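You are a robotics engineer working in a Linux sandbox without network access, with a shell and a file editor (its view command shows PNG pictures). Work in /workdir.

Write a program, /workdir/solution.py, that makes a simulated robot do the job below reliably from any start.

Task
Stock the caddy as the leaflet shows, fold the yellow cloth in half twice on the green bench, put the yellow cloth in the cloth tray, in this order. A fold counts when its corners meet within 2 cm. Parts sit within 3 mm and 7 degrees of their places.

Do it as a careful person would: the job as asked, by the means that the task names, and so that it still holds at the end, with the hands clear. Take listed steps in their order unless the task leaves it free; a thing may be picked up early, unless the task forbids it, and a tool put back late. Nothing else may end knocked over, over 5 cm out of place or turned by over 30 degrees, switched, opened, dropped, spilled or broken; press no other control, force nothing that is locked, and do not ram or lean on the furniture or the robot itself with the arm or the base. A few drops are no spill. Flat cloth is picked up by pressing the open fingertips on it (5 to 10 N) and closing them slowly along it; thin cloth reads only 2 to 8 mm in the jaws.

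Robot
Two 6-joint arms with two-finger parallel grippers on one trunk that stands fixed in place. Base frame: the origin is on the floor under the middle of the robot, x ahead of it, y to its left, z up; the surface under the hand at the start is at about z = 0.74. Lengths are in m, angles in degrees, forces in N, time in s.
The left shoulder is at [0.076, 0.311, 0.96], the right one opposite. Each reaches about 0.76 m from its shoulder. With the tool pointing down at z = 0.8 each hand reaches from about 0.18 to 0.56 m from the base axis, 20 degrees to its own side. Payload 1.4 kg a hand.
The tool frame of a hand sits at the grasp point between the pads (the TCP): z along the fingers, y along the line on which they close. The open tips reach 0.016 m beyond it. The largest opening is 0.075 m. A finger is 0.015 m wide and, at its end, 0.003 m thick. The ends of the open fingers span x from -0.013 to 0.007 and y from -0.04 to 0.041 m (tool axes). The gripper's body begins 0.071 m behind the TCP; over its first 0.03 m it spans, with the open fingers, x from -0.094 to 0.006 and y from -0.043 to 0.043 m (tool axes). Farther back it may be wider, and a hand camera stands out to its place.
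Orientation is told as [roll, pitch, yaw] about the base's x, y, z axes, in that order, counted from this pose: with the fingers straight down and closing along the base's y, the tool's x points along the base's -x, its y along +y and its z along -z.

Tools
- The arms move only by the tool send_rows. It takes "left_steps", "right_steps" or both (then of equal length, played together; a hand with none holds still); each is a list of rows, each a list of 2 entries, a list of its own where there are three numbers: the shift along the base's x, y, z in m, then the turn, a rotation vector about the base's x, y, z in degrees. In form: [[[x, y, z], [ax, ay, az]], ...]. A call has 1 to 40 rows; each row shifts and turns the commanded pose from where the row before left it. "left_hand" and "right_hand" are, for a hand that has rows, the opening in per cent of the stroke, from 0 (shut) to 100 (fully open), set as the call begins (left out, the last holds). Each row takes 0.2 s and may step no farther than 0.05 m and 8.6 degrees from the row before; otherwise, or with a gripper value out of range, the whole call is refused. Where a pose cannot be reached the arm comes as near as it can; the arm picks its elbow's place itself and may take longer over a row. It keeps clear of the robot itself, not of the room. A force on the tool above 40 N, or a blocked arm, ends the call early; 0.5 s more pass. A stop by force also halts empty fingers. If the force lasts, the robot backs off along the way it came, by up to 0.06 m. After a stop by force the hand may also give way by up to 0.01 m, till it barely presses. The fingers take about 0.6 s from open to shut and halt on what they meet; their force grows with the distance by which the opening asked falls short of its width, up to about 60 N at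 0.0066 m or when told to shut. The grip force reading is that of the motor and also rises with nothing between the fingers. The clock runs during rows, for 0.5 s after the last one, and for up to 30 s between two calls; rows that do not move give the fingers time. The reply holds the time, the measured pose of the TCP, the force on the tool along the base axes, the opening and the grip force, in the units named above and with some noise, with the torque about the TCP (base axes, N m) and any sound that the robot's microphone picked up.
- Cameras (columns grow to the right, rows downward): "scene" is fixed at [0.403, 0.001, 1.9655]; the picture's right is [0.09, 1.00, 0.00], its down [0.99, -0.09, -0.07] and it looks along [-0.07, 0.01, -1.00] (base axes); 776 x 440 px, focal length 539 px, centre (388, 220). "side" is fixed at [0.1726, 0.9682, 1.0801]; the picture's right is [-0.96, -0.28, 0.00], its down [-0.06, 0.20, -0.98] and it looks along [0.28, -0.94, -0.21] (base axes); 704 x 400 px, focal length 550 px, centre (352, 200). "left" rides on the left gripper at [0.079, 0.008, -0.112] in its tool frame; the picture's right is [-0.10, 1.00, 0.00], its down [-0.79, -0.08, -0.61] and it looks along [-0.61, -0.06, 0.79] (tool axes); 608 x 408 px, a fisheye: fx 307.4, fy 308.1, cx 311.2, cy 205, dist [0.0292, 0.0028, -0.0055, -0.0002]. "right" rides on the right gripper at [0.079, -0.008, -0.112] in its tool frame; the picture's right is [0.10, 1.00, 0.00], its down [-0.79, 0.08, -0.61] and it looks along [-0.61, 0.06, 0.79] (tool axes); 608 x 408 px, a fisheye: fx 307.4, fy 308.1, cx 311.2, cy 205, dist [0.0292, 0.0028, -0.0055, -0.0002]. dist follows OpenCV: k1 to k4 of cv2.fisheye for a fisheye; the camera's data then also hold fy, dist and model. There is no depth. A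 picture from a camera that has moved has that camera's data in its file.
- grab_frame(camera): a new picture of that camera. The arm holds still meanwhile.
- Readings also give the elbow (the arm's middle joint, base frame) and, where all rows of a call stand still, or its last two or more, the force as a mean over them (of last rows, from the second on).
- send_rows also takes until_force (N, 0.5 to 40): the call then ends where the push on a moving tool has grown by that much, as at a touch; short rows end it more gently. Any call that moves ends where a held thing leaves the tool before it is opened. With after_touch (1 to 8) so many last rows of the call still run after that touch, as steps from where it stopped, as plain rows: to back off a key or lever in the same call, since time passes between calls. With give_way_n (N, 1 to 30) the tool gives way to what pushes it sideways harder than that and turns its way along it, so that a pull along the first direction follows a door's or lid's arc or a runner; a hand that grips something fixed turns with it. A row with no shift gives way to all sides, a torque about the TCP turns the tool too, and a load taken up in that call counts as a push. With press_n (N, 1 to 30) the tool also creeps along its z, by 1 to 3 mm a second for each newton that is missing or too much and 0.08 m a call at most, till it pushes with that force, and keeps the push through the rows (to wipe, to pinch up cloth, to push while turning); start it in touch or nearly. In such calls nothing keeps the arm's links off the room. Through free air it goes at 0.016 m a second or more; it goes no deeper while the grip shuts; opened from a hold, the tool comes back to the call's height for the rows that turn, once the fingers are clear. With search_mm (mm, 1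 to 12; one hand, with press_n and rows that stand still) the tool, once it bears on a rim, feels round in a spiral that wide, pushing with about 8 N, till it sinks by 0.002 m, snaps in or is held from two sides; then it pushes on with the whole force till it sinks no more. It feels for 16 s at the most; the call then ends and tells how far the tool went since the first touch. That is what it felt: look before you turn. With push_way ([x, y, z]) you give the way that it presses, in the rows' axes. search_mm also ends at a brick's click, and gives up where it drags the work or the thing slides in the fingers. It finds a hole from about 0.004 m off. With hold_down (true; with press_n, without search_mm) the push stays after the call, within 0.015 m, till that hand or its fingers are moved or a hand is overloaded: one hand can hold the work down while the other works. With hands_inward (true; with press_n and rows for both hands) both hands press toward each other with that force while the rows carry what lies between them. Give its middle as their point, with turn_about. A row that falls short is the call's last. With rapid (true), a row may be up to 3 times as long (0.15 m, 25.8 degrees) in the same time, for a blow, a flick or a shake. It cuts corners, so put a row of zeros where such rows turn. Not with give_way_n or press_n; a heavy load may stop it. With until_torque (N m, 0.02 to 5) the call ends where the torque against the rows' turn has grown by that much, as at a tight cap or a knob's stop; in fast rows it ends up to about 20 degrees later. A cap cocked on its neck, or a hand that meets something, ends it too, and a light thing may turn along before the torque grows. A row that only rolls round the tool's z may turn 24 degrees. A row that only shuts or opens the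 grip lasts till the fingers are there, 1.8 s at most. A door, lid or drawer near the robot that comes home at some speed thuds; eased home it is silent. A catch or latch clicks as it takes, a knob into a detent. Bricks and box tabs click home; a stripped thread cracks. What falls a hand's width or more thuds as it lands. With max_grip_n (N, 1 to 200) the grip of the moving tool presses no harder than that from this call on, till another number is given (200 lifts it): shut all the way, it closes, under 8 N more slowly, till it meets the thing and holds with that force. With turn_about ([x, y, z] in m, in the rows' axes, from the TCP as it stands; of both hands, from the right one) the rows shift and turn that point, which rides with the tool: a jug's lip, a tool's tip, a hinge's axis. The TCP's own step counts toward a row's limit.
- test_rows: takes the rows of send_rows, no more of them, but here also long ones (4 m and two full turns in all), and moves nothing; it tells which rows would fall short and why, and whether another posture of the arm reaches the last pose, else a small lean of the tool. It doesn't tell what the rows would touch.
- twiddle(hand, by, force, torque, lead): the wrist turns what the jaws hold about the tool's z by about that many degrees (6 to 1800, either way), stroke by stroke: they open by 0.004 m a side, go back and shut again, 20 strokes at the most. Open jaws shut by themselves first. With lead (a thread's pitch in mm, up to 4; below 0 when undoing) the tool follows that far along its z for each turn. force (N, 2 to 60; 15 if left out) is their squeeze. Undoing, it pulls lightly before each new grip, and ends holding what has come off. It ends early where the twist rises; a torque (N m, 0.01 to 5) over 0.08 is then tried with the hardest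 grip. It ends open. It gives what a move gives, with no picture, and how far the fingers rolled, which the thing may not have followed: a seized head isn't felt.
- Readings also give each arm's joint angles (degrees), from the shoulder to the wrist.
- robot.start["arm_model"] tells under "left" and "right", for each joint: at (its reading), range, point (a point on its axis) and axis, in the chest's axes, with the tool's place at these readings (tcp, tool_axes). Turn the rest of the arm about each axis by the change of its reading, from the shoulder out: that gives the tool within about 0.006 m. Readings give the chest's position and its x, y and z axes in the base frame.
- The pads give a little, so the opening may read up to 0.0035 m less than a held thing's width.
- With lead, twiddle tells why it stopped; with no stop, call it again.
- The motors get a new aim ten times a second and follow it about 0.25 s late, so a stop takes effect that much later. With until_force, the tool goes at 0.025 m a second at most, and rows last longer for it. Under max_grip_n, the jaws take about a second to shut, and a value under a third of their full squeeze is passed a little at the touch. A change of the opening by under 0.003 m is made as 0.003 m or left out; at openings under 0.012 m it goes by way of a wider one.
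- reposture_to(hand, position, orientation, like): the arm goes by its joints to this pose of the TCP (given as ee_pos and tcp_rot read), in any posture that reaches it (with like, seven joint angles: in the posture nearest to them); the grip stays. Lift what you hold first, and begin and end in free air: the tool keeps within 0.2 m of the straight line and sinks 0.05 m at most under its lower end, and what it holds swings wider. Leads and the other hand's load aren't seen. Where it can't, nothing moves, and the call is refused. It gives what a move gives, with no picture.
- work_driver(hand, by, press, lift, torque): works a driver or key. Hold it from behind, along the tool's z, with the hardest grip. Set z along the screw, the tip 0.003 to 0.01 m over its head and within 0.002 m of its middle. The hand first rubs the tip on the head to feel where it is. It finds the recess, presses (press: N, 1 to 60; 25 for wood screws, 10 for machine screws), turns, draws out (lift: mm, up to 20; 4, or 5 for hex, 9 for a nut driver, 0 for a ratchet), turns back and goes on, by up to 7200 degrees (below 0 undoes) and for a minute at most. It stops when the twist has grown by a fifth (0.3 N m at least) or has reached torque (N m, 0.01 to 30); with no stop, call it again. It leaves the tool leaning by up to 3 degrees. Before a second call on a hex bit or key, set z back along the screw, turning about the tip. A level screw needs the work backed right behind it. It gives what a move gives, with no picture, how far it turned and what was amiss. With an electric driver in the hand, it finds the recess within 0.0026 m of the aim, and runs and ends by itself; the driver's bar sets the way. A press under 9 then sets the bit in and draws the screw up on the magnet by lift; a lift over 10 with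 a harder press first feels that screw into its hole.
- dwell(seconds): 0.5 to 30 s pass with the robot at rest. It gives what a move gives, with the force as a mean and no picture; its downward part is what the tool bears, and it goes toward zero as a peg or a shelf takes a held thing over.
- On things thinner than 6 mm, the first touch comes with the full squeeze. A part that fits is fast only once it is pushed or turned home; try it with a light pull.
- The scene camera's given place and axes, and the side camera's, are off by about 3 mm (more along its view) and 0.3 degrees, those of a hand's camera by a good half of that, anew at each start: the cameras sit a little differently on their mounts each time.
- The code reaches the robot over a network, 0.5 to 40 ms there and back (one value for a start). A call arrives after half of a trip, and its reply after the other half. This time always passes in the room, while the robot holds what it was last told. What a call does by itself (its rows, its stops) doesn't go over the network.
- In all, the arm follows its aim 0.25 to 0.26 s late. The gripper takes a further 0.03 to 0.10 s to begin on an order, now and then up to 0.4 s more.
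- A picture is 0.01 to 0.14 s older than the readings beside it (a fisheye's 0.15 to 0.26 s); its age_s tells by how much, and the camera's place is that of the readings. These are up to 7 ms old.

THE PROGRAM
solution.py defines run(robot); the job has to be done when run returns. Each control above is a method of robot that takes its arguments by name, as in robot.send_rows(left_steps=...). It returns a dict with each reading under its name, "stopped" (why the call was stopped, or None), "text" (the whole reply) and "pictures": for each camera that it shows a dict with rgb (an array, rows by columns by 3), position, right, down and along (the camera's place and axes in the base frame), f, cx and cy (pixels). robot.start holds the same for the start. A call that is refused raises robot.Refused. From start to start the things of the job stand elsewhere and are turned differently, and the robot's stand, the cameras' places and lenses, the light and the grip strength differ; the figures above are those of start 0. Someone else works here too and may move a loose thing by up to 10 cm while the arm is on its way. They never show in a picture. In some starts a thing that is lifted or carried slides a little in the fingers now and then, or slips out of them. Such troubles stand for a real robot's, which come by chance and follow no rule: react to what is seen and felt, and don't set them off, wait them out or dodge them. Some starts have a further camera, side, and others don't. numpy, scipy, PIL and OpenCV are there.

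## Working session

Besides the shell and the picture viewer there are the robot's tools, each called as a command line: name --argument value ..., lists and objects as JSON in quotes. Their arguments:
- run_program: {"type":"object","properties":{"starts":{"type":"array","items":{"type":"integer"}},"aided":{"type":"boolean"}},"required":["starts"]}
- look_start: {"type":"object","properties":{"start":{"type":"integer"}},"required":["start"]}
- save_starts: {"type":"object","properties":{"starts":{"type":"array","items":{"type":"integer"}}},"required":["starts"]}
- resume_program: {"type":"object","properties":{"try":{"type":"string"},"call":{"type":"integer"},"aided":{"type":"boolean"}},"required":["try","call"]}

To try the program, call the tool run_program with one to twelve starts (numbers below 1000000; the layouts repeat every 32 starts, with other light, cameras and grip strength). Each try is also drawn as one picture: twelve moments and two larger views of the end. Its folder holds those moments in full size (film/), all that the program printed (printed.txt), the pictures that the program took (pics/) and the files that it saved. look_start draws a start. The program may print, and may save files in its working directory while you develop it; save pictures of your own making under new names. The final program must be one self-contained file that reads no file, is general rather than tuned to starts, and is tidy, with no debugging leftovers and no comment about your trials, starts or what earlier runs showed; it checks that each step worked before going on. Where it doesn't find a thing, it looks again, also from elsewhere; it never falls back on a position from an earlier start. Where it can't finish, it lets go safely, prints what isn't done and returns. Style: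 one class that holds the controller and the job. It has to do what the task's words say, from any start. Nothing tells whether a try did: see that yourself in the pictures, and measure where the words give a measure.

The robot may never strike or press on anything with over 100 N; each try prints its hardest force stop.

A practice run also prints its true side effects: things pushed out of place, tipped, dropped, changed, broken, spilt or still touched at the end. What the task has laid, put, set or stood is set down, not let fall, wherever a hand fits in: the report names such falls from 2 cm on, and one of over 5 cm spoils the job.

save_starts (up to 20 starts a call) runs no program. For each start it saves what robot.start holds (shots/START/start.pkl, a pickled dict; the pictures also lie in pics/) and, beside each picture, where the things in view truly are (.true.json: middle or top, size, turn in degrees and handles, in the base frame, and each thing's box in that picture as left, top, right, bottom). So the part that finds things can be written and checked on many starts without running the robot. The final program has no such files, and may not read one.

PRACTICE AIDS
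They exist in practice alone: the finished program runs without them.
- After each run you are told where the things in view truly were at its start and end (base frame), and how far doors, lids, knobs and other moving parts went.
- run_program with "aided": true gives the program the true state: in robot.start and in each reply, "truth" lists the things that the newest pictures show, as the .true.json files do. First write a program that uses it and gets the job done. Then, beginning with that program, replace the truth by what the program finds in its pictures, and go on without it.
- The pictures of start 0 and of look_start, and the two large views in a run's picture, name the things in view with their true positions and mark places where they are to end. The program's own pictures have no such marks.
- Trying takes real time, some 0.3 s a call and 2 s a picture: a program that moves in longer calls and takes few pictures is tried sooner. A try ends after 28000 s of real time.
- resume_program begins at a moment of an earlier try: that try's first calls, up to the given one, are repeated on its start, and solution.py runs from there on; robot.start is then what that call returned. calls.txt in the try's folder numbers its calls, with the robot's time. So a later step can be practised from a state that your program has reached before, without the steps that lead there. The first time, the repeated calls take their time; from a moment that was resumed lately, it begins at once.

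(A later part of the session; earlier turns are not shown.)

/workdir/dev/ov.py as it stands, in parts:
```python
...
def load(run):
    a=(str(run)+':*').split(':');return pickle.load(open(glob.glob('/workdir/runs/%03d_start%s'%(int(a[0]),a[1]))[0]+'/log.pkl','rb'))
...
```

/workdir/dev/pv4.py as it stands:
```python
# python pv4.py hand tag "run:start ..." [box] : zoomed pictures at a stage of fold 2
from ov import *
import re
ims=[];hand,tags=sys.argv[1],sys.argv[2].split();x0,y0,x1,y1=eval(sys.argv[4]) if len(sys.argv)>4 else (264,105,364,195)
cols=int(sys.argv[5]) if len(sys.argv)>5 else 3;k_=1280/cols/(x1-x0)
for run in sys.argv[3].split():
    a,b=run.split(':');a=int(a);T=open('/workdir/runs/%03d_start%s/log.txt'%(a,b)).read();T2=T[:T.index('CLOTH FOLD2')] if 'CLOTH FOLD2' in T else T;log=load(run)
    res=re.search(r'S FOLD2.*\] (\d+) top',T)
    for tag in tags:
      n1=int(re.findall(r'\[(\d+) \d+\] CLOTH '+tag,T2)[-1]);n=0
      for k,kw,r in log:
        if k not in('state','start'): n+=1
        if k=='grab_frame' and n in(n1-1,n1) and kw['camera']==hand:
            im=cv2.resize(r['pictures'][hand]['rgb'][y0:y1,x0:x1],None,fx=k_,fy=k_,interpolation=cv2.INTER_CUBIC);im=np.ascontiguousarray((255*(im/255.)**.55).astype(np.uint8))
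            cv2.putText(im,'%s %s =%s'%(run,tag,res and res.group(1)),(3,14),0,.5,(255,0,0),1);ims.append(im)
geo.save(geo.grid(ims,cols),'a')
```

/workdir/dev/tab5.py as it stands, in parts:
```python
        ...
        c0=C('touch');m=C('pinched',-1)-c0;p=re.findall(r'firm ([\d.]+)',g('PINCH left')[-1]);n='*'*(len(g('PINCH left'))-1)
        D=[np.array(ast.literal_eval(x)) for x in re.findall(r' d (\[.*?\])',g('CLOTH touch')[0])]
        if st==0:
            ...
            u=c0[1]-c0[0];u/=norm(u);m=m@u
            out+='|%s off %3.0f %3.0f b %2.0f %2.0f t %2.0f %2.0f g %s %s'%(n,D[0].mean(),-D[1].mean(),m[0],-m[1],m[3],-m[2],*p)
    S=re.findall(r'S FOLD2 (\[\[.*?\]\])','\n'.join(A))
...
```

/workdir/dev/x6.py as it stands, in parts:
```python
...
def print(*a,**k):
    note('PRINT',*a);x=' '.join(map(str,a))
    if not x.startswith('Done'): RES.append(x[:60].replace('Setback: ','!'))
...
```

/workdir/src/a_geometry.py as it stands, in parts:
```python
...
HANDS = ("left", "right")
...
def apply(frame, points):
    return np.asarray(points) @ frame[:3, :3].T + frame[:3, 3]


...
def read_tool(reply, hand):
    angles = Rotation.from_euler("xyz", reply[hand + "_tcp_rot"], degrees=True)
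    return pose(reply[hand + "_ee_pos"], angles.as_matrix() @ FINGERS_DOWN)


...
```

View /workdir/v/a.png

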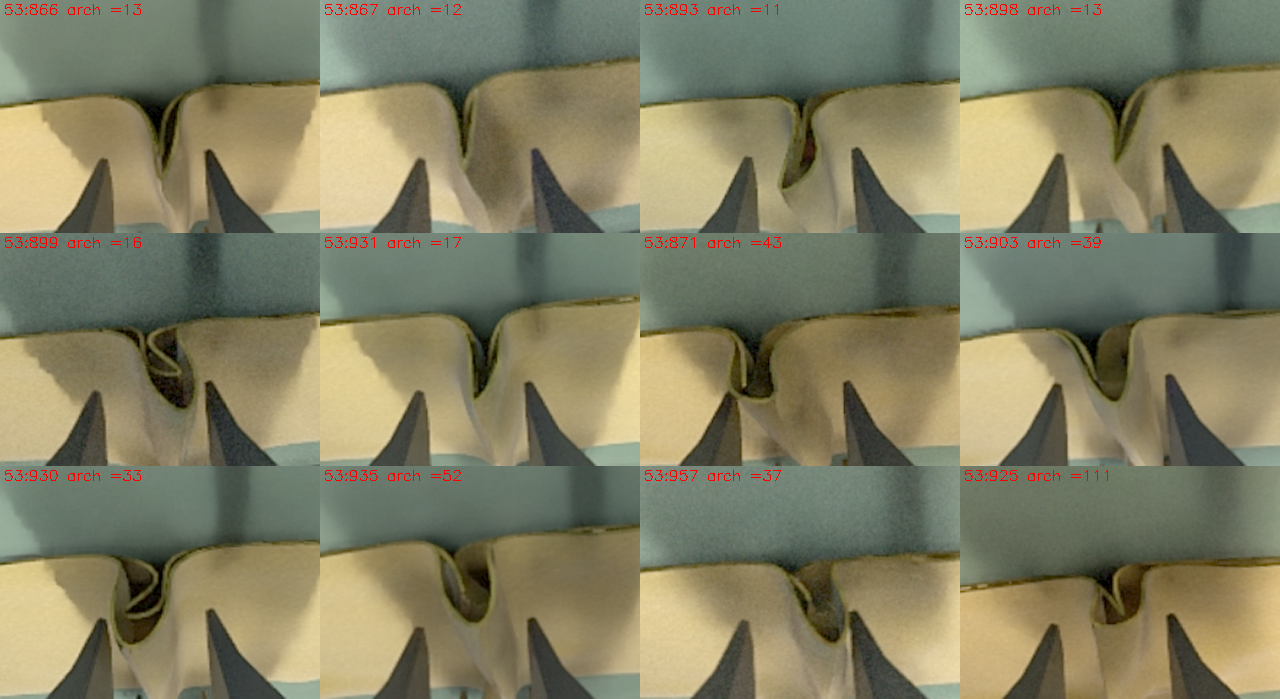

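```bash
cd /workdir/dev; OMP_NUM_THREADS=1 timeout 200 python tab6.py 047 048 049 050 051 052 | cut -c1-230; for r in 047 048 049 050; do head -qn1 ../runs/${r}_*/log.txt | sort | uniq -c | cut -c1-330; done
```

```text
047:554 A    L 299 299 t 14 15 (-0  0) s 16 15 (-0  1) g 3.2 3.1 z [18 22 19 31] F   4,  1   8, -5   5, -2 =10
049:578 h25  L 299 298 t 13 11 (-1 -1) a  8 13 (-1 -1) s 29 36 (-2 -1) g 3.5 2.9 z [22 18 18 31] F   7, -2   8, -2  -0,  5 =11
049:579 h25  L 296 297 t 15 10 (-2  1) a 12 12 (-2  0) s 16 18 (-4  1) g 3.4 2.7 z [13  9 10 19] F   7, -1  11, -4   4,  2 =12
049:583 h25  L 297 296 t 12 12 (-0  1) a 11 19 ( 0  0) s 19 36 (-1 -0) g 3.7 3.7 z [12 10 12 24] F   8,  2   8, -1  -0,  6 =11
049:605 h45  L 299 299 t 14 14 (-2  0) a 12 22 (-2 -0) s 26 36 ( 0  1) g 3.4 5.0 z [13 10 13 20] F   6,  1   7,  5   3,  6 =9
049:610 h70  L 298 298 t 13 13 (-0 -1) a 29 33 ( 0 -1) s 46 51 ( 0 -1) g 4.2 2.9 z [23 19 21 28] F   8,  1   6,  8   3,  7 =11
049:611 h25  L 297 298 t 14 11 (-1  0) a  8 17 ( 0  0) s 26 37 (-2  2) g 3.7 2.8 z [21 18 18 29] F   6, -0   8, -4  -0,  1 =10
049:615 h70  L 297 296 t 12 11 ( 0  0) a 31 52 (-2 -16) s 48 70 (-10 -14) g 3.7 3.4 z [39 25 26 45] F  21, -1  20, 23   4,  8 =30
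049:637 h25  L 299 299 t 11 14 ( 0  0) a  7 16 ( 0 -1) s 29 32 ( 0  2) g 3.9 2.7 z [21 21 21 28] F   4,  1   6, -7   5, -6 =11
049:642 h45  L 299 299 t 11 14 ( 1 -0) a 16 19 ( 0 -1) s 27 39 (-2 -2) g 3.6 2.6 z [23 17 17 29] F  11, -3  15, -4   7, -0 =15
049:643 h45  L 298 299 t 10 15 ( 1  0) a 11 29 ( 1 -0) s 21 34 ( 1  0) g 3.6 2.9 z [18 14 27 41] F   6, -3  -0, 29 -13, 39 =46
049:647 h45  L 298 299 t 12  5 (-1  0) a 12  1 (-1  1) s 12  1 (-1  1) u -0  3 ( 0  0) g 0.0 0.0 z [27 19 23 38] F  11, -4  11, -3   1,  2 =12
049:669 h70  L 299 298 t 14 15 ( 2 -1) a 17 23 ( 2 -1) s 19 25 ( 1 -1) g 1.8 2.4 z [ 5  1  1 11] F   4,  0 -22,-76  -2,  9 =87
050:673 h25  L 296 297 t 12 12 ( 1  1) a 11 16 (-0  0) s 21 37 ( 1  2) g 4.1 2.9 z [18 18 18 25] F   5,  2   6,  2   1,  3 =7
050:674 h25  L 297 297 t 13 12 (-2  1) a 13 13 (-2  1) s 13 21 (-2  0) g 3.2 3.0 z [11  5  6 18] F   9, -3  12, -4   3,  2 =13
050:675 h18f L 298 298 t 10 14 ( 0  0) a -4 14 ( 0 -1) s  7 27 (-2 -12) g 8.3 5.9 z [11  1  1 27] F -14,-47  30,-54 -14, 22 =87
050:679 h18f L 298 299 t 11 10 ( 0 -1) a 10  4 ( 0 -0) s 10 19 ( 1 -14) g 1.9 3.5 z [14 12  1 20] F   1,  2   1,-65  -4,  4 =69
050:682 h18f L 294 295 t  8 18 ( 0  0) a  5 16 (-0  0) s 25 35 (-2 -11) g 3.0 3.2 z [12 10  8 21] F   6, -0  12, -7   2,  3 =14
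050:691 h25  L 299 299 t 14 12 ( 0 -0) a  7 10 ( 0 -0) s 12 18 (-5 -6) g 1.9 2.7 z [ 8  1  1 14] F -22,-61  35,-53   0, 10 =75
050:701 h25f L 299 299 t 14 11 ( 0 -1) a  7 15 (-1 -1) s 17 32 (-2 -13) g 3.4 3.2 z [14  8  9 25] F   9,  4  12,  5  -1, 14 =16
050:706 h18f L 299 298 t 13 12 (-3  0) a  5 13 (-2  0) s 15 16 (-2  2) g 2.3 5.6 z [14  8  8 19] F  12, -5  14, -6   7, -1 =15
050:707 h18  L 298 299 t 12 12 ( 1  0) a 11 12 ( 0  0) s 12 19 (-1 -1) g 2.9 2.9 z [11  7  6 19] F   8, -1  11, -3   3,  2 =12
050:711 h25  L 298 298 t 13 11 (-0  1) a  0 16 (-0  1) s 13 15 (-1  1) g 2.7 4.3 z [ 9  6  6 13] F   4,  2   8,  2   7,  2 =8
050:714 h18f L 298 299 t 15 10 ( 1  2) a  9 15 ( 1  2) s 11 30 ( 4 -1) g 8.5 2.9 z [ 9  1 26 35] F  14, -4  -8, 24 -12, 27 =40
050:733 h18f L 299 300 t 14 14 ( 0  1) a 11 17 ( 0  1) s 20 29 (-1  0) g 3.0 4.0 z [16 13 13 26] F   4,  2   9,  3  -3, 11 =14
051:741 A    L 299 299 t 12 14 (-1  0) a  9 17 ( 0  0) s 35 28 (-1  3) g 3.5 2.9 z [19 17 18 26] F   6, -0   7,  0   1,  4 =8
051:744 A    L 299 298 t 11 14 (-1  0) a 10 12 (-1  0) s 28 36 (-14 -16) u  8 16 (-12 -10) g 3.6 2.3
051:744 A    L 276 296 t 13  9 ( 0  1) a  7  2 ( 3  2) s 14 19 (-0 -6) g 2.9 3.2 z [23  8 10 29] F  22,-12  26,-17  10, -3 =31
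051:749 A    L 298 298 t 13  9 ( 2  0) a 12 13 (-2 -5) s 25 34 (-14 -14) u  6 18 (-14 -7) g 3.2 1.8
051:749 A    L 277 298 t 10 15 ( 1  1) a -6 14 ( 9  1) s 13 23 ( 2 -5) g 3.0 3.0 z [24 12 15 33] F  17, -6  22, 21   7, 31 =38
051:753 A    L 298 298 t 13 11 ( 1 -0) a 14 22 (-4 -10) s 30 32 (-13 -17) u  1 25 (-13 -10) g 3.2 2.1
051:753 A    L 273 295 t 11 13 ( 1  1) a  2 14 ( 2  1) s 33 22 (-1 -2) u 12  3 (-0 -1) g 3.2 2.4
051:753 A    L 261 285 t 14  8 ( 1 -1) a 12 18 ( 1 -0) s 31 29 ( 1 -6) g 4.2 3.5 z [43 26 28 45] F  22,-13  31,  4  14, 14 =31
051:756 A    L 298 297 t 11 17 ( 0  0) a -6 13 ( 2  1) s  7 19 (-6 -2) u -10 21 (-7 -1) g 2.2 4.0
051:756 A    L 288 296 t 10 10 ( 1  0) a 10  6 ( 1  0) s 19 28 (-4 -8) g 3.4 2.8 z [26  8  9 29] F  52, 23  54, 19  38, 33 =57
051:757 A    L 296 297 t 11 11 ( 1  1) a 13 23 ( 1  0) s 30 31 ( 4 -4) g 4.0 2.7 z [20 15 20 27] F   8, -1   9, -0   5, -1 =9
051:758 A    L 298 299 t  9 16 ( 0  0) a  7 18 ( 0  0) s 14 29 (-2  2) u -8 11 (-4  2) g 9.0 3.1
051:758 A    L 292 293 t 12 12 (-1  1) a  6 10 ( 0  1) s 21 33 ( 1  2) g 4.0 3.7 z [25 23 26 32] F   6, -1   6,  0   4,  2 =7
051:759 A    L 299 299 t 11 16 (-1 -1) a  6 19 ( 0 -1) s 15 39 (-4 -6) g 3.2 4.8 z [22 17 16 34] F   9, -0  11,  0   3,  8 =12
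051:760 A    L 298 299 t 11 13 ( 0 -1) a 10 11 (-2 -0) s 16 11 (-0  2) g 3.1 3.1 z [ 1  5  6 29] F  70, 70  75, 66  56, 75 =99
051:761 A    L 299 299 t 14 14 ( 1  0) a  7  7 (-0 -1) s 26 37 (-12 -14) g 3.3 2.6 z [27 11 10 30] F  18,-12  23,-14   6,  0 =27
051:762 A    L 298 298 t 12 14 ( 1  1) a 11 19 ( 1 -0) s 29 32 ( 1  1) g 4.2 2.7 z [25 22 29 37] F   8, -1   8,  4   2,  5 =9
051:763 A    L 299 298 t 15 12 (-1 -1) a  9 12 (-1 -2) s 30 30 (-12 -13) g 3.2 2.6 z [29 14 19 39] F  21,-11  21,-10   4,  1 =24
052:770 W37  L 297 296 t 18 20 ( 0 -1) a 12 23 ( 0 -1) s 19 39 ( 0 -0) g 3.8 3.0 z [28 27 27 35] F   7,  6   8, -3   4, -1 =9
052:771 W30  L 298 299 t 21 28 ( 0 -1) a 16 27 ( 1 -1) s 11 26 ( 0 -1) g 2.0 2.2 z [24  1  1 31] F   5,-48  41,-62   3,  1 =74
052:775 S37  L 299 299 t 18 21 ( 0  0) a 19 24 ( 0  0) s 26 33 (-1  0) g 3.7 3.7 z [29 25 28 37] F   9, -3  10, -7   2, -1 =12
052:797 W44  L 298 298 t 15 18 ( 0 -0) a 12 20 ( 0  0) s 13 35 (-2  0) g 4.0 2.9 z [29 10 36 39] F  22,-10  -0, -6  -1, -8 =24
052:802 W44  L 297 297 t 15 17 ( 1 -1) a 15 17 ( 0 -1) s 26 34 ( 0 -1) g 3.8 9.0 z [29 29  2 34] F   4,  2  33,-31   6,  2 =45
052:803 W30  L 296 297 t 23 24 ( 0  1) a 18 29 ( 1  0) s 21 37 ( 1  1) g 3.7 3.2 z [25 21 24 34] F   9, -1   9, -2   2,  3 =10
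052:807 W44  L 298 299 t 16 17 (-1  0) a 14 19 (-0  0) s 24 25 (-10  1) g 2.8 4.8 z [24 15 11 34] F  15, -2  23, 15   4, 28 =32
052:829 W44  L 299 298 t 19 16 (-0 -2) a 18 14 (-0 -1) s 25 17 (-0 -4) g 9.0 3.5 z [37 38 13 34] F   3,  7  33, 17  10, 27 =36
052:834 W30  L 299 299 t 24 24 ( 0  0) a 23 24 ( 0  0) s 23 34 ( 0 -1) g 3.6 3.2 z [22 17 19 29] F   7, -2   7, -2   1,  2 =8
052:835 W44  L 298 298 t 17 17 (-1  0) a 14 17 (-1  0) s 21 22 (-7  0) g 3.1 3.1 z [25 19 17 40] F   5,  0  22,-10   5,  1 =24
052:839 W37  L 299 299 t 20 20 (-1  0) a 17 21 ( 0  0) s 17 24 ( 0  1) g 3.1 3.5 z [23 19 19 30] F   8,  1  11, 14   2, 19 =19
052:861 W44  L 300 299 t 16 16 ( 0 -1) a 13 19 (-0 -1) s 28 23 (-1 -2) g 3.7 2.8 z [32 34 21 36] F   4,  0  21, -4  12, -4 =21
      1 VAR {'name': 'A', 'show': 1}
      1 [1 169] CLOTH touch [[341, 16, 741], [638, -4, 741], [635, -6, 743], [339, 14, 742]] l [492, -10, 744] roll 0.0 d [-153, 145, 142, -155] r [483, -114, 744] roll 0.0 d [152, -146, -143, 154] top 0.747
      5 VAR {'skip': 1, 'stop': 1, 'inset': ((0.014, 0.014), (0.015, 0.024)), 'w': (0.046, 0.046), 'tent': ((0.016, 0.016), (0.024, 0.025)), 'lift': ((0.005, 0.005), (0.012, 0.006)), 'stretch': (0.008, 0.003), 'name': 'h25', 'ridge': (0.025, 0.016, 0.008, 0, 0.0)}
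      4 VAR {'skip': 1, 'stop': 1, 'inset': ((0.014, 0.014), (0.015, 0.024)), 'w': (0.046, 0.046), 'tent': ((0.016, 0.016), (0.024, 0.025)), 'lift': ((0.005, 0.005), (0.012, 0.006)), 'stretch': (0.008, 0.003), 'name': 'h45', 'ridge': (0.045, 0.021, 0.014, 5, 0.002)}
      3 VAR {'skip': 1, 'stop': 1, 'inset': ((0.014, 0.014), (0.015, 0.024)), 'w': (0.046, 0.046), 'tent': ((0.016, 0.016), (0.024, 0.025)), 'lift': ((0.005, 0.005), (0.012, 0.006)), 'stretch': (0.008, 0.003), 'name': 'h70', 'ridge': (0.07, 0.035, 0.018, 9, 0.005)}
      1 VAR {'skip': 1, 'inset': ((0.014, 0.014), (0.015, 0.024)), 'w': (0.046, 0.046), 'tent': ((0.016, 0.016), (0.024, 0.025)), 'lift': ((0.005, 0.005), (0.012, 0.006)), 'stretch': (0.008, 0.003), 'name': 'h18', 'ridge': (0.018, 0.014, 0.007, 0, 0.0)}
      6 VAR {'skip': 1, 'inset': ((0.014, 0.014), (0.015, 0.024)), 'w': (0.046, 0.046), 'tent': ((0.016, 0.016), (0.024, 0.025)), 'lift': ((0.005, 0.005), (0.012, 0.006)), 'stretch': (0.008, 0.003), 'name': 'h18f', 'ridge': (0.018, 0.014, 0.007, 0, 0.0), 'flap': 0.09}
      4 VAR {'skip': 1, 'inset': ((0.014, 0.014), (0.015, 0.024)), 'w': (0.046, 0.046), 'tent': ((0.016, 0.016), (0.024, 0.025)), 'lift': ((0.005, 0.005), (0.012, 0.006)), 'stretch': (0.008, 0.003), 'name': 'h25', 'ridge': (0.025, 0.016, 0.008, 0, 0.0)}
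      1 VAR {'skip': 1, 'inset': ((0.014, 0.014), (0.015, 0.024)), 'w': (0.046, 0.046), 'tent': ((0.016, 0.016), (0.024, 0.025)), 'lift': ((0.005, 0.005), (0.012, 0.006)), 'stretch': (0.008, 0.003), 'name': 'h25f', 'ridge': (0.025, 0.016, 0.008, 0, 0.0), 'flap': 0.09}
```

```bash
cd /workdir/dev; OMP_NUM_THREADS=1 timeout 200 python pv4.py left "arch pinched" "51:741 51:757 51:762 51:759 51:761 51:763 51:760 51:749" "(214,70,414,220)" 4
```

```text
(no output)
```

View /workdir/v/a.png

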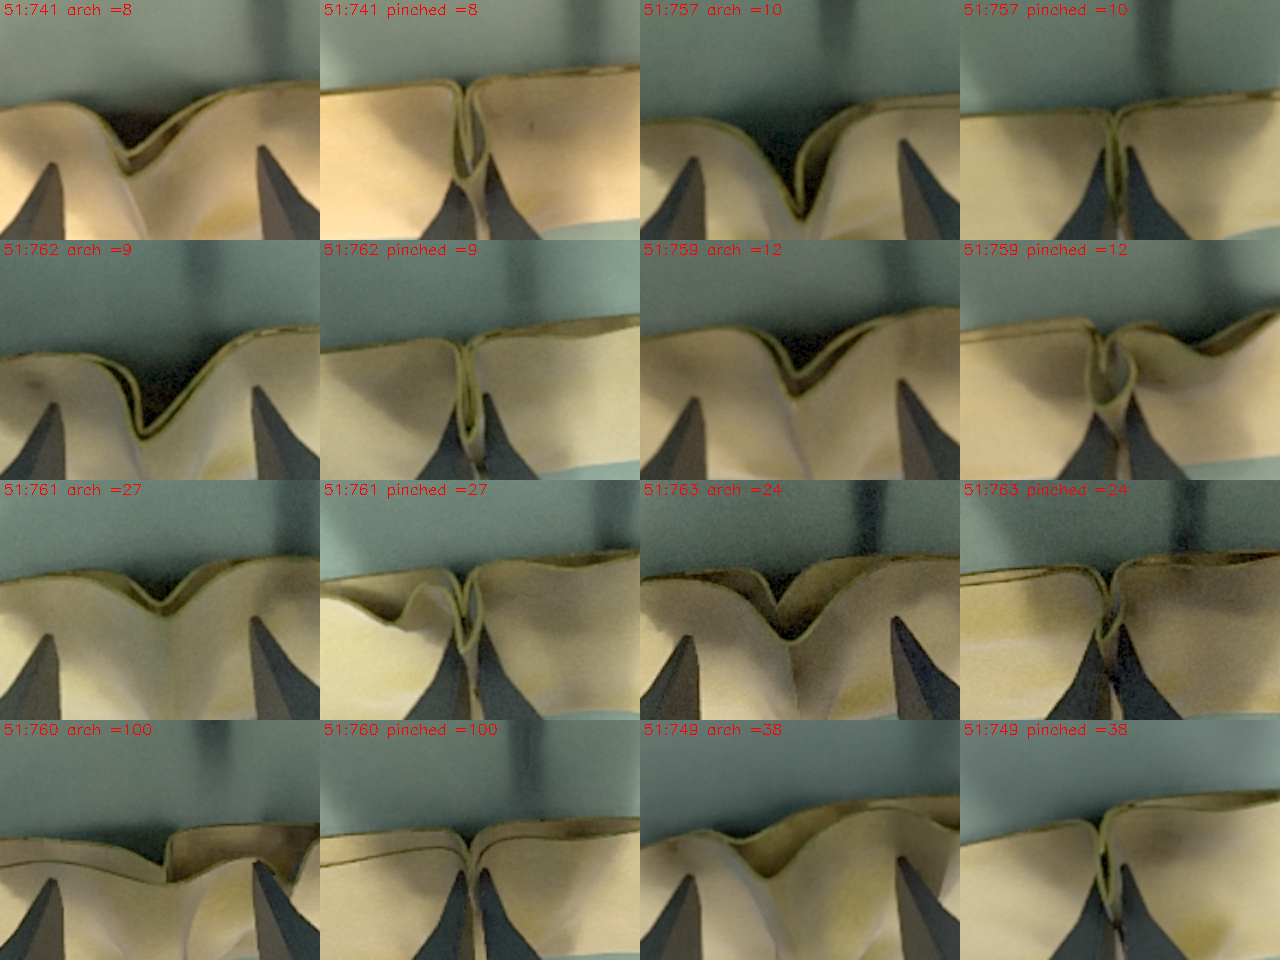

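```bash
cd /workdir/dev; cat ov.py | head -30; cat hz.py; sed -n 1,60p dbg.py
```

```text
from main import *;import geo,sys,glob,pickle
def load(run):
    a=(str(run)+':*').split(':');return pickle.load(open(glob.glob('/workdir/runs/%03d_start%s'%(int(a[0]),a[1]))[0]+'/log.pkl','rb'))
def looks(log):
    out=[];n=0
    for k,kw,r in log:
        if k not in('state','start'): n+=1
        if k=='grab_frame': pic=r['pictures'][kw['camera']];tr=r.get('truth');m=n
        if k=='state': out.append((m,pic,kw,tr))
    return out
def draw(pic,st,k=1,dots=True,crop=None):
    v=view_of(pic,np.array([-.2,-.18,4.6],np.float32));v.pose=st['eye'];c=st['camera']
    if c in HANDS:
        own=hand_hulls(st['gap'][c]);mask_out(v,[apply(st['frames'][c],h) for h in own[:1]+own[3:]])
    im=cv2.resize((255*(pic['rgb']/255.)**.8).astype(np.uint8),None,fx=k,fy=k,interpolation=cv2.INTER_CUBIC)
    if dots:
        m=cv2.resize(v.clear,None,fx=k,fy=k,interpolation=cv2.INTER_NEAREST);im[cv2.morphologyEx(m,cv2.MORPH_GRADIENT,np.ones((2,2)))>0]=(255,0,255)
        B={n:(KINDS[n],f) for n,f in st['frames'].items() if n in KINDS}
        for n,(kd,f) in B.items():
            for u in visible_edges(v,kd,f,[b for m,b in B.items() if m!=n])[1]: cv2.circle(im,tuple(np.round((u+.5)*k-.5).astype(int)),0 if k<2 else 1,(0,255,255) if n in st['seen'] else (255,80,80),-1)
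    if crop: im=im[int(crop[1]*k):int(crop[3]*k),int(crop[0]*k):int(crop[2]*k)]
    return im
if __name__=='__main__':
    L={m:(p,st) for m,p,st,tr in looks(load(sys.argv[1]))};ims=[];o=eval('dict(%s)'%(sys.argv[3] if len(sys.argv)>3 else ''));cols=o.pop('cols',2)
    for m in eval(sys.argv[2]):
        if m not in L: continue
        im=np.ascontiguousarray(draw(*L[m],**o));cv2.putText(im,str(m),(3,14),0,.5,(255,255,255),1);ims.append(im)
    g=geo.grid(ims,cols)
    if g.shape[1]>1300: g=cv2.resize(g,None,fx=1300/g.shape[1],fy=1300/g.shape[1],interpolation=cv2.INTER_AREA)
    geo.save(g,'a')
import sys,glob,re,pickle
exec(open('/workdir/src/a_geometry.py').read())
for d in [d for r in sys.argv[1:] for d in sorted(glob.glob('/workdir/runs/%03d_*'%int(r)))]:
    A=open(d+'/log.txt').read();B=A[A.index('\nF1'):];L=[r for k,kw,r in pickle.load(open(d+'/log.pkl','rb')) if k!='state'];out=d[-12:]
    z=lambda n,h:apply(read_tool(L[n],h),(0.006,0,0.016))[2]*1000
    n0=int(re.search(r'\[(\d+) \d+\] CLOTH touch',B).group(1))
    for t in('tent','eased','arch','soft'):
        n=int(re.search(r'\[(\d+) \d+\] CLOTH '+t,B).group(1))
        while 'left_ee_pos' not in L[n]: n-=1
        out+=' %s %4.1f %4.1f g%4.1f'%(t,*[z(n,h)-z(n0,h) for h in HANDS],L[n]['left_finger_gap']*1000)
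    print(out,re.search(r'FOLD2 (\d+)',A[A.index('RES'):]).group(1))


import pickle,time,traceback
np.set_printoptions(precision=1,suppress=True,linewidth=220)
TN={'caddy':'caddy','tray':'cloth tray','tissue pack':'blue tissue pack','dropper bottle':'dropper bottle','air blower':'red air blower','finger cot jar':'finger cot jar','swab tube':'swab tube','inspection torch':'purple inspection torch'}
LOG=[]
_print=print
def note(*a): LOG.append(' '.join(map(str,a)))
def print(*a,**k): note('PRINT',*a);_print(*[str(x)[:150] for x in a])
class Tap:
    def __init__(s,robot): s.r=robot;s.start=robot.start;s.Refused=robot.Refused;s.log=[('start',{},robot.start)];s.truth={};s.time=0;s.n=0
    def __getattr__(s,k):
        def f(**kw):
            r=getattr(s.r,k)(**kw);s.log.append((k,kw,r));s.time=r.get('time',s.time);s.n+=1
            for t in r.get('truth') or []:
                if t['name']!='cloth tray' or 'top' in t: s.truth[t['name']]=t
            if k!='test_rows':
                ex=[l for l in r['text'].split('\n') if k!='grab_frame' and (not l.startswith(('left_','right_','chest','time','left joints','right joints')))]
                if ex or r['stopped']: note('    TEXT',k,r['stopped'],ex)
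            return r
        return f
class Dbg(Job):
    def say(s,*a): note('[%d %.0f]'%(s.robot.n,s.robot.time),*a)
    def accept(s,name,f):
        Job.accept(s,name,f)
        if f is not None: s.notes.append('%s%s %.2f/%.2f/%.1f'%(name[:3],'' if name in s.view.seen else '!',f.edges,f.quality,f.surprise))
    notes=[]
    def look(s,camera):
        s.notes=[];t=time.time();r=Job.look(s,camera);s.say('look',camera,'%.1fs'%(time.time()-t),'; '.join(s.notes))
        s.robot.log.append(('state',dict(camera=camera,eye=s.eye(camera),frames={n:s.frame(n) for n in [*HANDS,*s.things]},seen=r,leaflet=s.leaflet,gap={h:s.arms[h].gap for h in HANDS},parents={n:t.parent for n,t in s.things.items()}),None));return r
    def find(s,name,*a,**k):
        s.notes=[];r=Job.find(s,name,*a,**k);s.say('find',name,a,k,r,s.frame(name)[:3,3]*1000 if r else '',s.notes);return r
    def follow(s,paths,**kw):
        Job.follow(s,paths,**kw)
        if VERBOSE: s.say('  move',*['%s %s err %s'%(h,s.frame(h)[:3,3]*1000,(s.frame(h)[:3,3]-forward(h,p[-1])[:3,3])*1000) for h,p in paths.items()])
    def terr(s,n):
        t=s.robot.truth.get(TN[n])
        if t is None: return None
        return (apply(s.frame(n),KINDS[n].height/2*UP)-t.get('centre',t.get('top')))*1000
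VERBOSE=False
def run(robot):
    tap=Tap(robot);j=Dbg(tap)
    try: experiment(j)
    except Exception as e: note(traceback.format_exc());_print('EXC',repr(e)[:200])
    finally: pickle.dump(tap.log,open('log.pkl','wb'));open('log.txt','w').write('\n'.join(LOG)+'\n')
```

```bash
cd /workdir/dev; cat > hz2.py <<'E'
import sys,glob,re,pickle,ast
exec(open('/workdir/src/a_geometry.py').read())
for d in [d for r in sys.argv[1:] for d in sorted(glob.glob('/workdir/runs/%03d_*'%int(r)))]:
    A=open(d+'/log.txt').read();B=A[A.index('\nF1'):];L=[r for k,kw,r in pickle.load(open(d+'/log.pkl','rb')) if k!='state'];out=d[-12:]
    z=lambda n,h:apply(read_tool(L[n],h),(0.006,0,0.016))[2]*1000
    n0=int(re.search(r'\[(\d+) \d+\] CLOTH touch',B).group(1))
    out+=' '+' '.join(re.findall(r"roll (\S+) d",re.search(r'CLOTH touch.*',B).group(0)))
    ds=[ast.literal_eval(x) for x in re.findall(r" d (\[.*?\])",re.search(r'CLOTH touch.*',B).group(0))]
    out+=' off %3.0f %3.0f'%((ds[0][2]+ds[0][3])/2,(ds[1][2]+ds[1][3])/2)
    for t in('eased','arch','soft','pinched'):
        m=re.search(r'\[(\d+) \d+\] CLOTH '+t,B)
        if not m: continue
        n=int(m.group(1))
        while 'left_ee_pos' not in L[n]: n-=1
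        out+=' %s z %4.1f %4.1f g %4.1f %4.1f'%(t[0],*[z(n,h)-z(n0,h) for h in HANDS],*[L[n][h+'_finger_gap']*1000 for h in HANDS])
    print(out,re.search(r'FOLD2 (\d+)',A[A.index('RES'):]).group(1))
E
OMP_NUM_THREADS=1 timeout 500 python hz2.py 049 050 051
```

```text
049_start578 -0.1 0.1 off   4  -4 e z  7.0  5.0 g 23.7 24.6 a z 12.6 21.4 g 59.6  2.9 s z 14.9 22.0 g  4.3  2.9 p z 14.9 22.1 g  3.5  2.9 11
049_start579 -0.4 1.0 off   4  -9 e z  5.4  6.9 g 23.1 25.5 a z 12.7 22.4 g 59.8  2.7 s z 14.2 22.8 g  4.8  2.7 p z 14.3 22.9 g  3.4  2.7 12
049_start583 0.1 0.3 off   2  -2 e z  8.1  5.2 g 24.0 24.9 a z 13.8 18.8 g 60.1  3.7 s z 17.7 19.0 g  5.1  3.7 p z 17.7 19.0 g  3.7  3.7 11
049_start605 -0.1 0.7 off   8  -6 e z  7.3  5.1 g 23.8 25.0 a z 17.7 40.8 g 59.8  5.0 s z 19.7 41.2 g  4.2  5.0 p z 19.8 41.3 g  3.4  5.0 9
049_start610 -0.2 0.4 off   3  -4 e z  6.8  5.6 g 24.2 24.4 a z 29.1 65.3 g 60.1  2.9 s z 31.6 65.7 g  5.3  2.9 p z 31.6 65.8 g  4.2  2.9 11
049_start611 -0.3 0.3 off   3  -4 e z  6.3  6.4 g 23.6 24.5 a z 11.3 21.3 g 59.5  2.8 s z 12.9 21.4 g  4.3  2.8 p z 13.0 21.4 g  3.7  2.8 10
049_start615 0.3 -0.3 off   2  -2 e z  7.1  4.3 g 22.4 23.6 a z 31.6 67.8 g 60.4  3.4 s z 32.0 68.4 g  4.6  3.4 p z 32.1 68.4 g  3.7  3.4 30
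049_start637 -0.1 0.3 off   8  -8 e z  6.7  5.7 g 24.0 23.7 a z 11.5 24.8 g 60.0  2.7 s z 13.6 25.3 g  4.8  2.7 p z 13.8 25.4 g  3.9  2.7 11
049_start642 -0.4 0.4 off   4  -4 e z  9.3  8.4 g 25.1 23.8 a z 18.3 45.0 g 60.1  2.6 s z 19.2 45.1 g  4.4  2.6 p z 19.4 45.2 g  3.6  2.6 15
049_start643 -0.6 -0.1 off   6  -4 e z  6.9  7.5 g 23.8 23.5 a z 18.1 40.5 g 59.8  2.9 s z 20.6 40.8 g 14.4  2.9 p z 20.7 40.9 g  3.6  2.9 46
049_start647 -0.1 0.2 off  -1  -0 e z  9.0  4.3 g 25.0 24.7 a z 16.7 42.4 g 59.9  0.0 s z 20.4 42.9 g  0.0  0.0 p z 20.5 43.3 g  0.0  0.0 12
049_start669 -0.3 0.2 off   6  -4 e z  9.4  5.9 g 25.2 24.0 a z 32.6 65.8 g 60.0  2.4 s z 35.4 67.1 g  2.6  2.4 p z 35.5 67.2 g  1.8  2.4 87
050_start673 -0.0 0.3 off  12 -13 e z  9.5  6.2 g 24.9 24.4 a z 11.5 21.7 g 60.0  2.9 s z 14.0 22.2 g  5.2  2.9 p z 14.0 22.3 g  4.1  2.9 7
050_start674 0.0 0.6 off   2  -4 e z  7.3  5.2 g 25.2 23.2 a z 11.6 21.8 g 60.2  3.0 s z 14.3 22.6 g  4.2  3.0 p z 14.3 22.7 g  3.2  3.0 13
050_start675 -0.0 0.0 off   2  -4 e z  8.0  8.2 g 25.1 26.1 a z  9.4 14.7 g 60.1  5.9 s z  9.7 15.1 g 12.5  5.9 p z  9.8 15.2 g  8.3  5.9 87
050_start679 -0.2 -0.0 off  -2   1 e z  6.3  3.8 g 24.0 25.3 a z  9.3 13.8 g 59.8  3.5 s z  9.7 13.9 g  2.6  3.5 p z  9.7 14.0 g  1.9  3.5 69
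050_start682 -0.2 -0.1 off  -3   5 e z  8.2  3.8 g 25.0 25.0 a z 14.3 11.9 g 60.1  3.2 s z 13.6 12.6 g  3.9  3.2 p z 13.6 12.7 g  3.0  3.2 14
050_start691 0.1 0.5 off   8 -10 e z 13.8  5.3 g 25.2 23.5 a z 12.8 21.9 g 60.2  2.7 s z 13.6 22.4 g  2.6  2.7 p z 13.7 22.5 g  1.9  2.7 75
050_start701 -0.6 0.6 off   8  -7 e z 10.3  4.9 g 23.0 24.1 a z 14.0 25.2 g 60.0  3.2 s z 15.1 25.7 g  3.4  3.2 p z 15.2 25.8 g  3.4  3.2 16
050_start706 -0.2 0.1 off   4  -2 e z  8.8  5.0 g 23.1 24.4 a z 13.5 13.2 g 60.1  5.6 s z 13.3 13.1 g  2.3  5.6 p z 13.3 13.2 g  2.3  5.6 15
050_start707 -0.1 0.7 off   2  -6 e z  5.8  6.9 g 23.5 25.5 a z  8.6 13.1 g 59.7  2.9 s z  8.7 13.3 g  4.1  2.9 p z  8.7 13.3 g  2.9  2.9 12
050_start711 -0.4 0.4 off   1  -1 e z  7.3  4.6 g 22.6 24.2 a z 11.4 21.2 g 59.7  4.3 s z 14.5 21.7 g  3.9  4.3 p z 14.5 21.8 g  2.7  4.3 8
050_start714 -0.1 -0.0 off  -2   2 e z  5.9  4.0 g 22.7 23.3 a z 12.5 13.0 g 59.8  2.9 s z 14.1 13.1 g 13.0  2.9 p z 14.1 13.1 g  8.5  2.9 40
050_start733 -0.1 0.7 off   6  -8 e z  8.3  4.2 g 25.1 25.1 a z 14.2 15.6 g 60.1  4.0 s z 15.2 16.0 g  4.0  4.0 p z 15.3 16.1 g  3.0  4.0 14
051_start741 -0.3 0.2 off   6  -4 e z  6.5  3.7 g 23.1 24.7 a z 11.7 22.7 g 60.2  2.9 s z 15.3 23.2 g  4.4  2.9 p z 15.1 23.2 g  3.5  2.9 8
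051_start744 -0.2 0.3 off  -6   4 e z  7.1  5.0 g 23.0 24.9 a z  7.9 24.9 g 59.9  2.3 s z  7.0 25.2 g  3.6  2.3 p z  7.1 25.5 g  3.6  2.3 31
051_start749 -0.1 0.4 off   4  -3 e z  8.3  3.3 g 23.7 23.0 a z  7.7 24.9 g 59.8  1.8 s z  7.8 25.1 g  4.4  1.8 p z  7.9 25.2 g  3.2  1.8 38
051_start753 -0.4 0.2 off  -0   3 e z  8.3  3.3 g 24.1 24.5 a z  8.6 24.9 g 60.2  2.1 s z  9.1 25.3 g  4.2  2.1 p z  9.1 25.4 g  3.2  2.1 31
051_start756 -0.2 0.2 off -16  16 e z  3.6  4.9 g 22.6 23.9 a z  4.9 22.9 g 60.5  4.0 s z  5.7 23.4 g  2.2  4.0 p z  5.7 23.5 g  2.2  4.0 57
051_start757 -0.2 0.1 off   2   1 e z  6.0  3.4 g 24.3 25.0 a z  8.6 22.3 g 60.2  2.7 s z  9.1 23.0 g  4.7  2.7 p z  9.2 23.1 g  4.0  2.7 9
051_start758 0.1 0.3 off   8  -7 e z  8.0  6.8 g 23.6 24.5 a z 12.9 24.6 g 59.5  3.1 s z 12.0 25.3 g 13.3  3.1 p z 12.0 25.4 g  9.0  3.1 7
051_start759 0.4 0.2 off   1  -4 e z  8.0  7.0 g 25.0 24.4 a z 11.2 26.9 g 60.0  4.8 s z  9.7 27.6 g  7.0  4.8 p z  9.9 27.6 g  3.2  4.8 12
051_start760 -0.2 -0.0 off  -6   6 e z  6.4  7.2 g 23.8 24.8 a z 10.1 23.2 g 59.8  3.1 s z 11.1 23.8 g  4.8  3.1 p z 11.1 23.9 g  3.1  3.1 99
051_start761 -0.3 0.6 off   3  -6 e z  5.6  4.6 g 23.8 24.4 a z  8.5 25.8 g 59.7  2.6 s z  8.9 26.3 g  4.3  2.6 p z  9.0 26.2 g  3.3  2.6 27
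051_start762 -0.4 0.0 off   6  -2 e z  8.4  3.5 g 23.9 24.7 a z  9.1 25.6 g 60.0  2.7 s z 10.4 25.8 g  4.9  2.7 p z 10.4 25.8 g  4.2  2.7 9
051_start763 -0.5 0.7 off  -4   0 e z  7.9  5.6 g 24.0 24.3 a z 10.3 26.9 g 59.8  2.6 s z 10.7 27.3 g  4.1  2.6 p z 10.8 27.3 g  3.2  2.6 24
```

```bash
cd /workdir/dev; grep -n "SIGHT\|CLOTH touch" ../runs/051_start763/log.txt | tail -22 | cut -c1-260 | head -14; cat > off.py <<'E'
import re,sys,glob,ast,numpy as np
from numpy.linalg import norm
rows=[]
for d in [d for r in sys.argv[1:] for d in sorted(glob.glob('/workdir/runs/%03d_*'%int(r)))]:
  A=open(d+'/log.txt').read().split('\n')
  f=next((i for i,l in enumerate(A) if l.startswith('F1')),None)
  if f is None: continue
  k=next((i for i,l in enumerate(A) if i>f and 'CLOTH touch' in l),None)
  if k is None: continue
  C=lambda l:np.array(ast.literal_eval(re.search(r'\[\[.*?\]\]',l).group(0)),float)
  c=C(A[k]);u=c[1]-c[0];u[2]=0;u/=norm(u);v=np.cross([0,0,1],u)
  tips=[np.array(ast.literal_eval(x)) for x in re.findall(r" [lr] (\[.*?\]) roll",A[k])]
  s=[l for l in A[f:k] if 'SIGHT' in l][-1];e=np.array([[float(x) for x in p.split()] for p in re.findall(r'\[([-\d. ]+)\]',s)[1:]])
  if c[2]@u<c[3]@u: continue
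  S=next((C(l) for l in A[k:] if 'CLOTH soft' in l),None)
  if S is None: continue
  m=(S-c)@u;res=re.search(r'FOLD2 (\d+)',[l for l in A if l.startswith('RES')][0]);und=any('CLOTH undone' in l for l in A)
  em=e[2:].mean(0)@u[:2];tm=c.mean(0)@u
  name=re.search(r"'name': '([^']+)'",A[0])
  print(d[-12:],'%-5s'%(name.group(1) if name else ''),'est-tip %3.0f %3.0f  true-est %3.0f  shift %4.1f  skew %3.0f %3.0f  lay %3.0f %3.0f inset %3.0f %3.0f'%(em-tips[0]@u,em-tips[1]@u,tm-em,(m[2]+m[3])/2,(c[0]-c[3])@u,(c[1]-c[2])@u,(c[0]-c[3])@v,(c[1]-c[2])@v,(c[2:].mean(0)-tips[0])@v,(c[2:].mean(0)-tips[1])@v),'=',res and res.group(1),'U'*und)
E
OMP_NUM_THREADS=1 timeout 500 python off.py 046 049 050 051 052 053
```

```text
181:[201 283] SIGHT right 5 [ 262.8 -297.2] [ 559.4 -281.5] [563.1 -12.9] [265.6  -0.3]
183:[203 285] SIGHT left 2 [ 262.8 -297.1] [ 559.3 -281.4] [562.9 -13.8] [265.4  -0.3]
185:[204 285] SIGHT right 4 [ 262.9 -297. ] [ 559.1 -281.2] [563.  -13.8] [265.4  -0.3]
186:[206 290] CLOTH touch [[262, -4, 741], [264, -302, 741], [559, -289, 741], [558, -11, 741]] l [413, -12, 740] roll -0.5 d [-151, -149, 146, 145] r [411, -286, 741] roll 0.2 d [151, 147, -148, -145] top 0.759
195:[222 324] SIGHT scene 8 [359.2 -21.3] [ 358.3 -313.2] [ 508.7 -318.7] [510.2 -18. ]
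198:[224 326] SIGHT scene 8 [359.3 -21.3] [ 358.3 -313.1] [ 509.1 -318.6] [510.1 -17.9]
204:[232 358] SIGHT scene 8 [ 245.9 -179.8] [ 542.4 -215.5] [562.9 -67.5] [262.9 -32. ]
210:[236 370] SIGHT left 7 [ 248.4 -178.1] [ 541.8 -213.5] [564.6 -67.5] [262.  -34.4]
212:[237 370] SIGHT right 7 [ 249.9 -177.4] [ 539.8 -212.8] [563.2 -67.7] [261.8 -32.3]
214:[239 372] SIGHT left 7 [ 250.8 -176.4] [ 539.1 -210. ] [562.6 -67.6] [261.1 -33.6]
216:[240 372] SIGHT right 8 [ 251.5 -177.2] [ 537.7 -211.6] [562.  -69.5] [261.3 -33.6]
218:[242 374] SIGHT left 4 [ 252.8 -176.3] [ 537.7 -212. ] [562.3 -69.5] [261.7 -34.1]
220:[243 374] SIGHT right 8 [ 253.2 -177. ] [ 536.2 -212.9] [561.4 -71.3] [261.6 -34.4]
221:[245 379] CLOTH touch [[260, -36, 741], [556, -68, 741], [557, -71, 743], [260, -36, 743]] l [410, -66, 741] roll -0.5 d [-153, 145, 146, -153] r [394, -174, 740] roll 0.7 d [150, -148, -149, 150] top 0.746
046_start513 A     est-tip   1  -1  true-est   8  shift  1.0  skew   1   2  lay   2   3 inset  16 119 = 8 
046_start514 A     est-tip   1   2  true-est   2  shift  0.8  skew   2   2  lay   4   1 inset  11 120 = 12 
046_start515 A     est-tip   1   3  true-est   4  shift  6.6  skew   1   2  lay   3   1 inset  14 122 = 54 
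046_start519 A     est-tip   1   2  true-est  -1  shift -0.8  skew   2   1  lay   1   0 inset  12 119 = 8 
046_start522 A     est-tip   0  -1  true-est  -4  shift -1.5  skew   1   1  lay   1   2 inset  11 123 = 14 
046_start531 A     est-tip  -1  -2  true-est   9  shift -5.1  skew   3   3  lay   4   2 inset  10 119 = 11 
046_start541 A     est-tip   2   3  true-est   8  shift  3.6  skew   1   1  lay   2   2 inset  12 120 = 8 
046_start545 A     est-tip  -1  -3  true-est   9  shift -1.5  skew   1   2  lay   2   3 inset  10 119 = 9 
046_start546 A     est-tip   1   1  true-est   2  shift -2.2  skew  -1  -0  lay  -0   3 inset  12 118 = 9 
046_start547 A     est-tip   1   3  true-est   6  shift -1.0  skew   1   3  lay   2   1 inset  13 122 = 10 
046_start551 A     est-tip  -2  -0  true-est  -0  shift -2.6  skew  -1  -0  lay   1   2 inset  12 120 = 21 
046_start554 A     est-tip  -2   0  true-est  -3  shift -1.2  skew   2   3  lay   2   2 inset  11 120 = 25 
049_start578 h25   est-tip  -1  -0  true-est   4  shift -3.6  skew   1  -0  lay   2   4 inset  10 118 = 11 
049_start579 h25   est-tip   1   4  true-est   4  shift -1.0  skew   2   2  lay   2  -0 inset  14 125 = 12 
049_start583 h25   est-tip  -1  -2  true-est   4  shift -8.7  skew   1   1  lay   2   1 inset  11 118 = 11 
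049_start605 h45   est-tip  -0  -0  true-est   8  shift -5.0  skew   1   1  lay   2   2 inset  14 121 = 9 
049_start610 h70   est-tip  -1   0  true-est   3  shift -2.3  skew  -1  -1  lay   1   5 inset  11 120 = 11 
049_start611 h25   est-tip  -0   1  true-est   4  shift -5.4  skew   1   2  lay   3   1 inset  12 121 = 10 
049_start615 h70   est-tip  -1  -2  true-est   4  shift -11.3  skew   1   0  lay   2   2 inset  13 119 = 30 
049_start637 h25   est-tip   0   2  true-est   7  shift -1.3  skew   1   0  lay   1   2 inset  17 122 = 11 
049_start642 h45   est-tip   1   1  true-est   2  shift -6.1  skew  -0  -0  lay   3   3 inset  12 120 = 15 
049_start643 h45   est-tip   2   3  true-est   4  shift -6.2  skew  -1   1  lay  -1   2 inset  11 118 = 46 
049_start647 h45   est-tip  -1   1  true-est   2  shift  5.3  skew   2   3  lay   3   2 inset  11 121 = 12 U
049_start669 h70   est-tip   2   1  true-est   4  shift -2.9  skew  -1  -1  lay  -0   4 inset  13 120 = 87 
050_start673 h25   est-tip  -2  -2  true-est  13  shift -8.4  skew   1   2  lay   1   2 inset  15 118 = 7 
050_start674 h25   est-tip  -1   2  true-est   4  shift -3.7  skew   2   2  lay   1   1 inset  13 120 = 13 
050_start675 h18f  est-tip  -2   2  true-est   4  shift -10.2  skew   1   1  lay   2   0 inset  13 119 = 87 
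050_start679 h18f  est-tip  -0   1  true-est  -1  shift -4.8  skew   1   2  lay   2   4 inset   9 119 = 69 
050_start682 h18f  est-tip  -0  -2  true-est  -3  shift -5.1  skew   1   2  lay   2   2 inset  11 119 = 14 
050_start691 h25   est-tip  -0   1  true-est   9  shift -3.1  skew   2   2  lay   3   3 inset  15 126 = 75 
050_start701 h25f  est-tip   2   2  true-est   7  shift -7.5  skew   1   1  lay   2   3 inset  13 119 = 16 
050_start706 h18f  est-tip   0   1  true-est   3  shift -0.4  skew   2   1  lay   2   1 inset  12 121 = 15 
050_start707 h18   est-tip  -2   4  true-est   4  shift -3.4  skew   1   2  lay   2   0 inset  13 121 = 12 
050_start711 h25   est-tip   1   1  true-est   1  shift -1.1  skew   1   2  lay   2   2 inset  11 121 = 8 
050_start714 h18f  est-tip  -2   0  true-est  -2  shift -9.5  skew  -5  -4  lay  -0   9 inset  11 116 = 40 
050_start733 h18f  est-tip  -1   3  true-est   8  shift -4.5  skew   2   2  lay   2   1 inset  13 120 = 14 
051_start741 A     est-tip   1  -3  true-est   5  shift  3.4  skew   1   1  lay   0   3 inset  17 121 = 8 
051_start744 A     est-tip   0   5  true-est  -6  shift -4.0  skew   1   0  lay   3   2 inset  16 122 = 31 U
051_start749 A     est-tip   0  -1  true-est   4  shift -4.6  skew  -1  -0  lay   2   4 inset  10 122 = 38 U
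051_start753 A     est-tip   1   0  true-est  -3  shift -1.1  skew  -4  -3  lay   1   9 inset  13 118 = 31 U
051_start756 A     est-tip   1   5  true-est -17  shift -6.3  skew   0  -0  lay   0   1 inset  15 128 = 57 U
051_start757 A     est-tip  -0  -3  true-est  -0  shift -0.5  skew  -5  -4  lay  -1  13 inset   7 118 = 9 
051_start758 A     est-tip  -1   1  true-est  10  shift -7.1  skew   2   3  lay   3   2 inset  16 125 = 7 U
051_start759 A     est-tip   1   3  true-est   1  shift -11.8  skew   1   1  lay   2   1 inset  13 119 = 12 
051_start760 A     est-tip   0  -1  true-est   2  shift  2.7  skew  14  16  lay  28  -1 inset   2 111 = 99 
051_start761 A     est-tip   2   4  true-est   2  shift -5.6  skew   0   0  lay   0   3 inset  13 120 = 27 
051_start762 A     est-tip   2  -4  true-est   4  shift -1.2  skew  -1  -1  lay   2   6 inset  12 117 = 9 
051_start763 A     est-tip   0   4  true-est  -3  shift -0.4  skew   0  -1  lay   0   3 inset  12 121 = 24 
052_start770 W37   est-tip   1  -0  true-est   6  shift -9.8  skew   1  -0  lay   3   4 inset  11 119 = 9 
052_start771 W30   est-tip  -1   1  true-est   4  shift -7.3  skew   1   2  lay   3   1 inset  14 121 = 74 
052_start775 S37   est-tip  -0   1  true-est   0  shift -3.4  skew   0   0  lay   2   2 inset  10 121 = 12 
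052_start797 W44   est-tip   1   5  true-est   5  shift -11.4  skew  -1  -1  lay  -3   3 inset  14 120 = 24 
052_start802 W44   est-tip  -2   3  true-est   5  shift -4.2  skew   1   1  lay   2   2 inset  13 120 = 45 
052_start803 W30   est-tip  -0   1  true-est   4  shift -8.1  skew  -0   1  lay   3   0 inset  13 119 = 10 
052_start807 W44   est-tip   0   2  true-est  -1  shift -0.6  skew   2   3  lay   3   2 inset  11 122 = 32 
052_start829 W44   est-tip   1   2  true-est   6  shift  4.1  skew   2   1  lay   1   3 inset  15 122 = 36 
052_start834 W30   est-tip  -1   2  true-est  -0  shift -5.6  skew   1   1  lay   1   2 inset  11 122 = 8 
052_start835 W44   est-tip   1   2  true-est   2  shift -0.6  skew   1   1  lay   1   1 inset  15 122 = 24 
052_start839 W37   est-tip   1   3  true-est  -1  shift -3.4  skew   2   1  lay   1   2 inset  12 125 = 19 
052_start861 W44   est-tip   1   1  true-est   5  shift  2.6  skew   2   2  lay   3   2 inset  15 122 = 21 
053_start866 D     est-tip  -0   0  true-est   5  shift -6.1  skew  -1  -0  lay  -0   2 inset  13 118 = 12 
053_start867 E     est-tip   2   6  true-est   2  shift -4.5  skew   0  -0  lay  -1   2 inset  16 124 = 12 
053_start871 D     est-tip  -1  -1  true-est   2  shift -4.7  skew   1   1  lay   3   1 inset  11 120 = 43 
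053_start893 E     est-tip   1   1  true-est   7  shift -7.4  skew   1   2  lay   1   1 inset  14 119 = 10 
053_start898 D     est-tip  -1   1  true-est   3  shift -1.3  skew  -1   1  lay   1   3 inset  14 121 = 13 
053_start899 E     est-tip   1  -0  true-est   5  shift -4.9  skew   1   3  lay   1  -1 inset  13 123 = 16 
053_start903 D     est-tip   0   2  true-est  -1  shift -6.0  skew   2   4  lay   3   0 inset  10 124 = 38 
053_start925 E     est-tip  -0   1  true-est  10  shift -10.5  skew   3   3  lay   2   4 inset  15 122 = 110 
053_start930 D     est-tip  -1   2  true-est   1  shift -2.6  skew  -1  -0  lay  -0   2 inset  13 121 = 32 
053_start931 E     est-tip  -0   3  true-est   3  shift -7.6  skew  -1   1  lay   3   3 inset  14 124 = 17 
053_start935 D     est-tip  -0   1  true-est  -1  shift -4.4  skew   3   3  lay   4   2 inset   9 120 = 52 
053_start957 E     est-tip   3  -0  true-est   8  shift -8.9  skew   1   1  lay   2   2 inset  16 119 = 37 
```

```bash
cd /workdir/dev; OMP_NUM_THREADS=1 timeout 200 python pv4.py left "pinched" "51:761 51:763 51:762 53:871" "(0,40,608,300)" 2; cp ../v/a.png ../v/b.png;  OMP_NUM_THREADS=1 timeout 200 python pv4.py right "pinched" "51:761 51:763 51:762 51:741 51:757 49:643 52:807 52:829 52:839 49:578 50:673 50:674" "(214,70,414,220)" 4
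```

```text
(no output)
```

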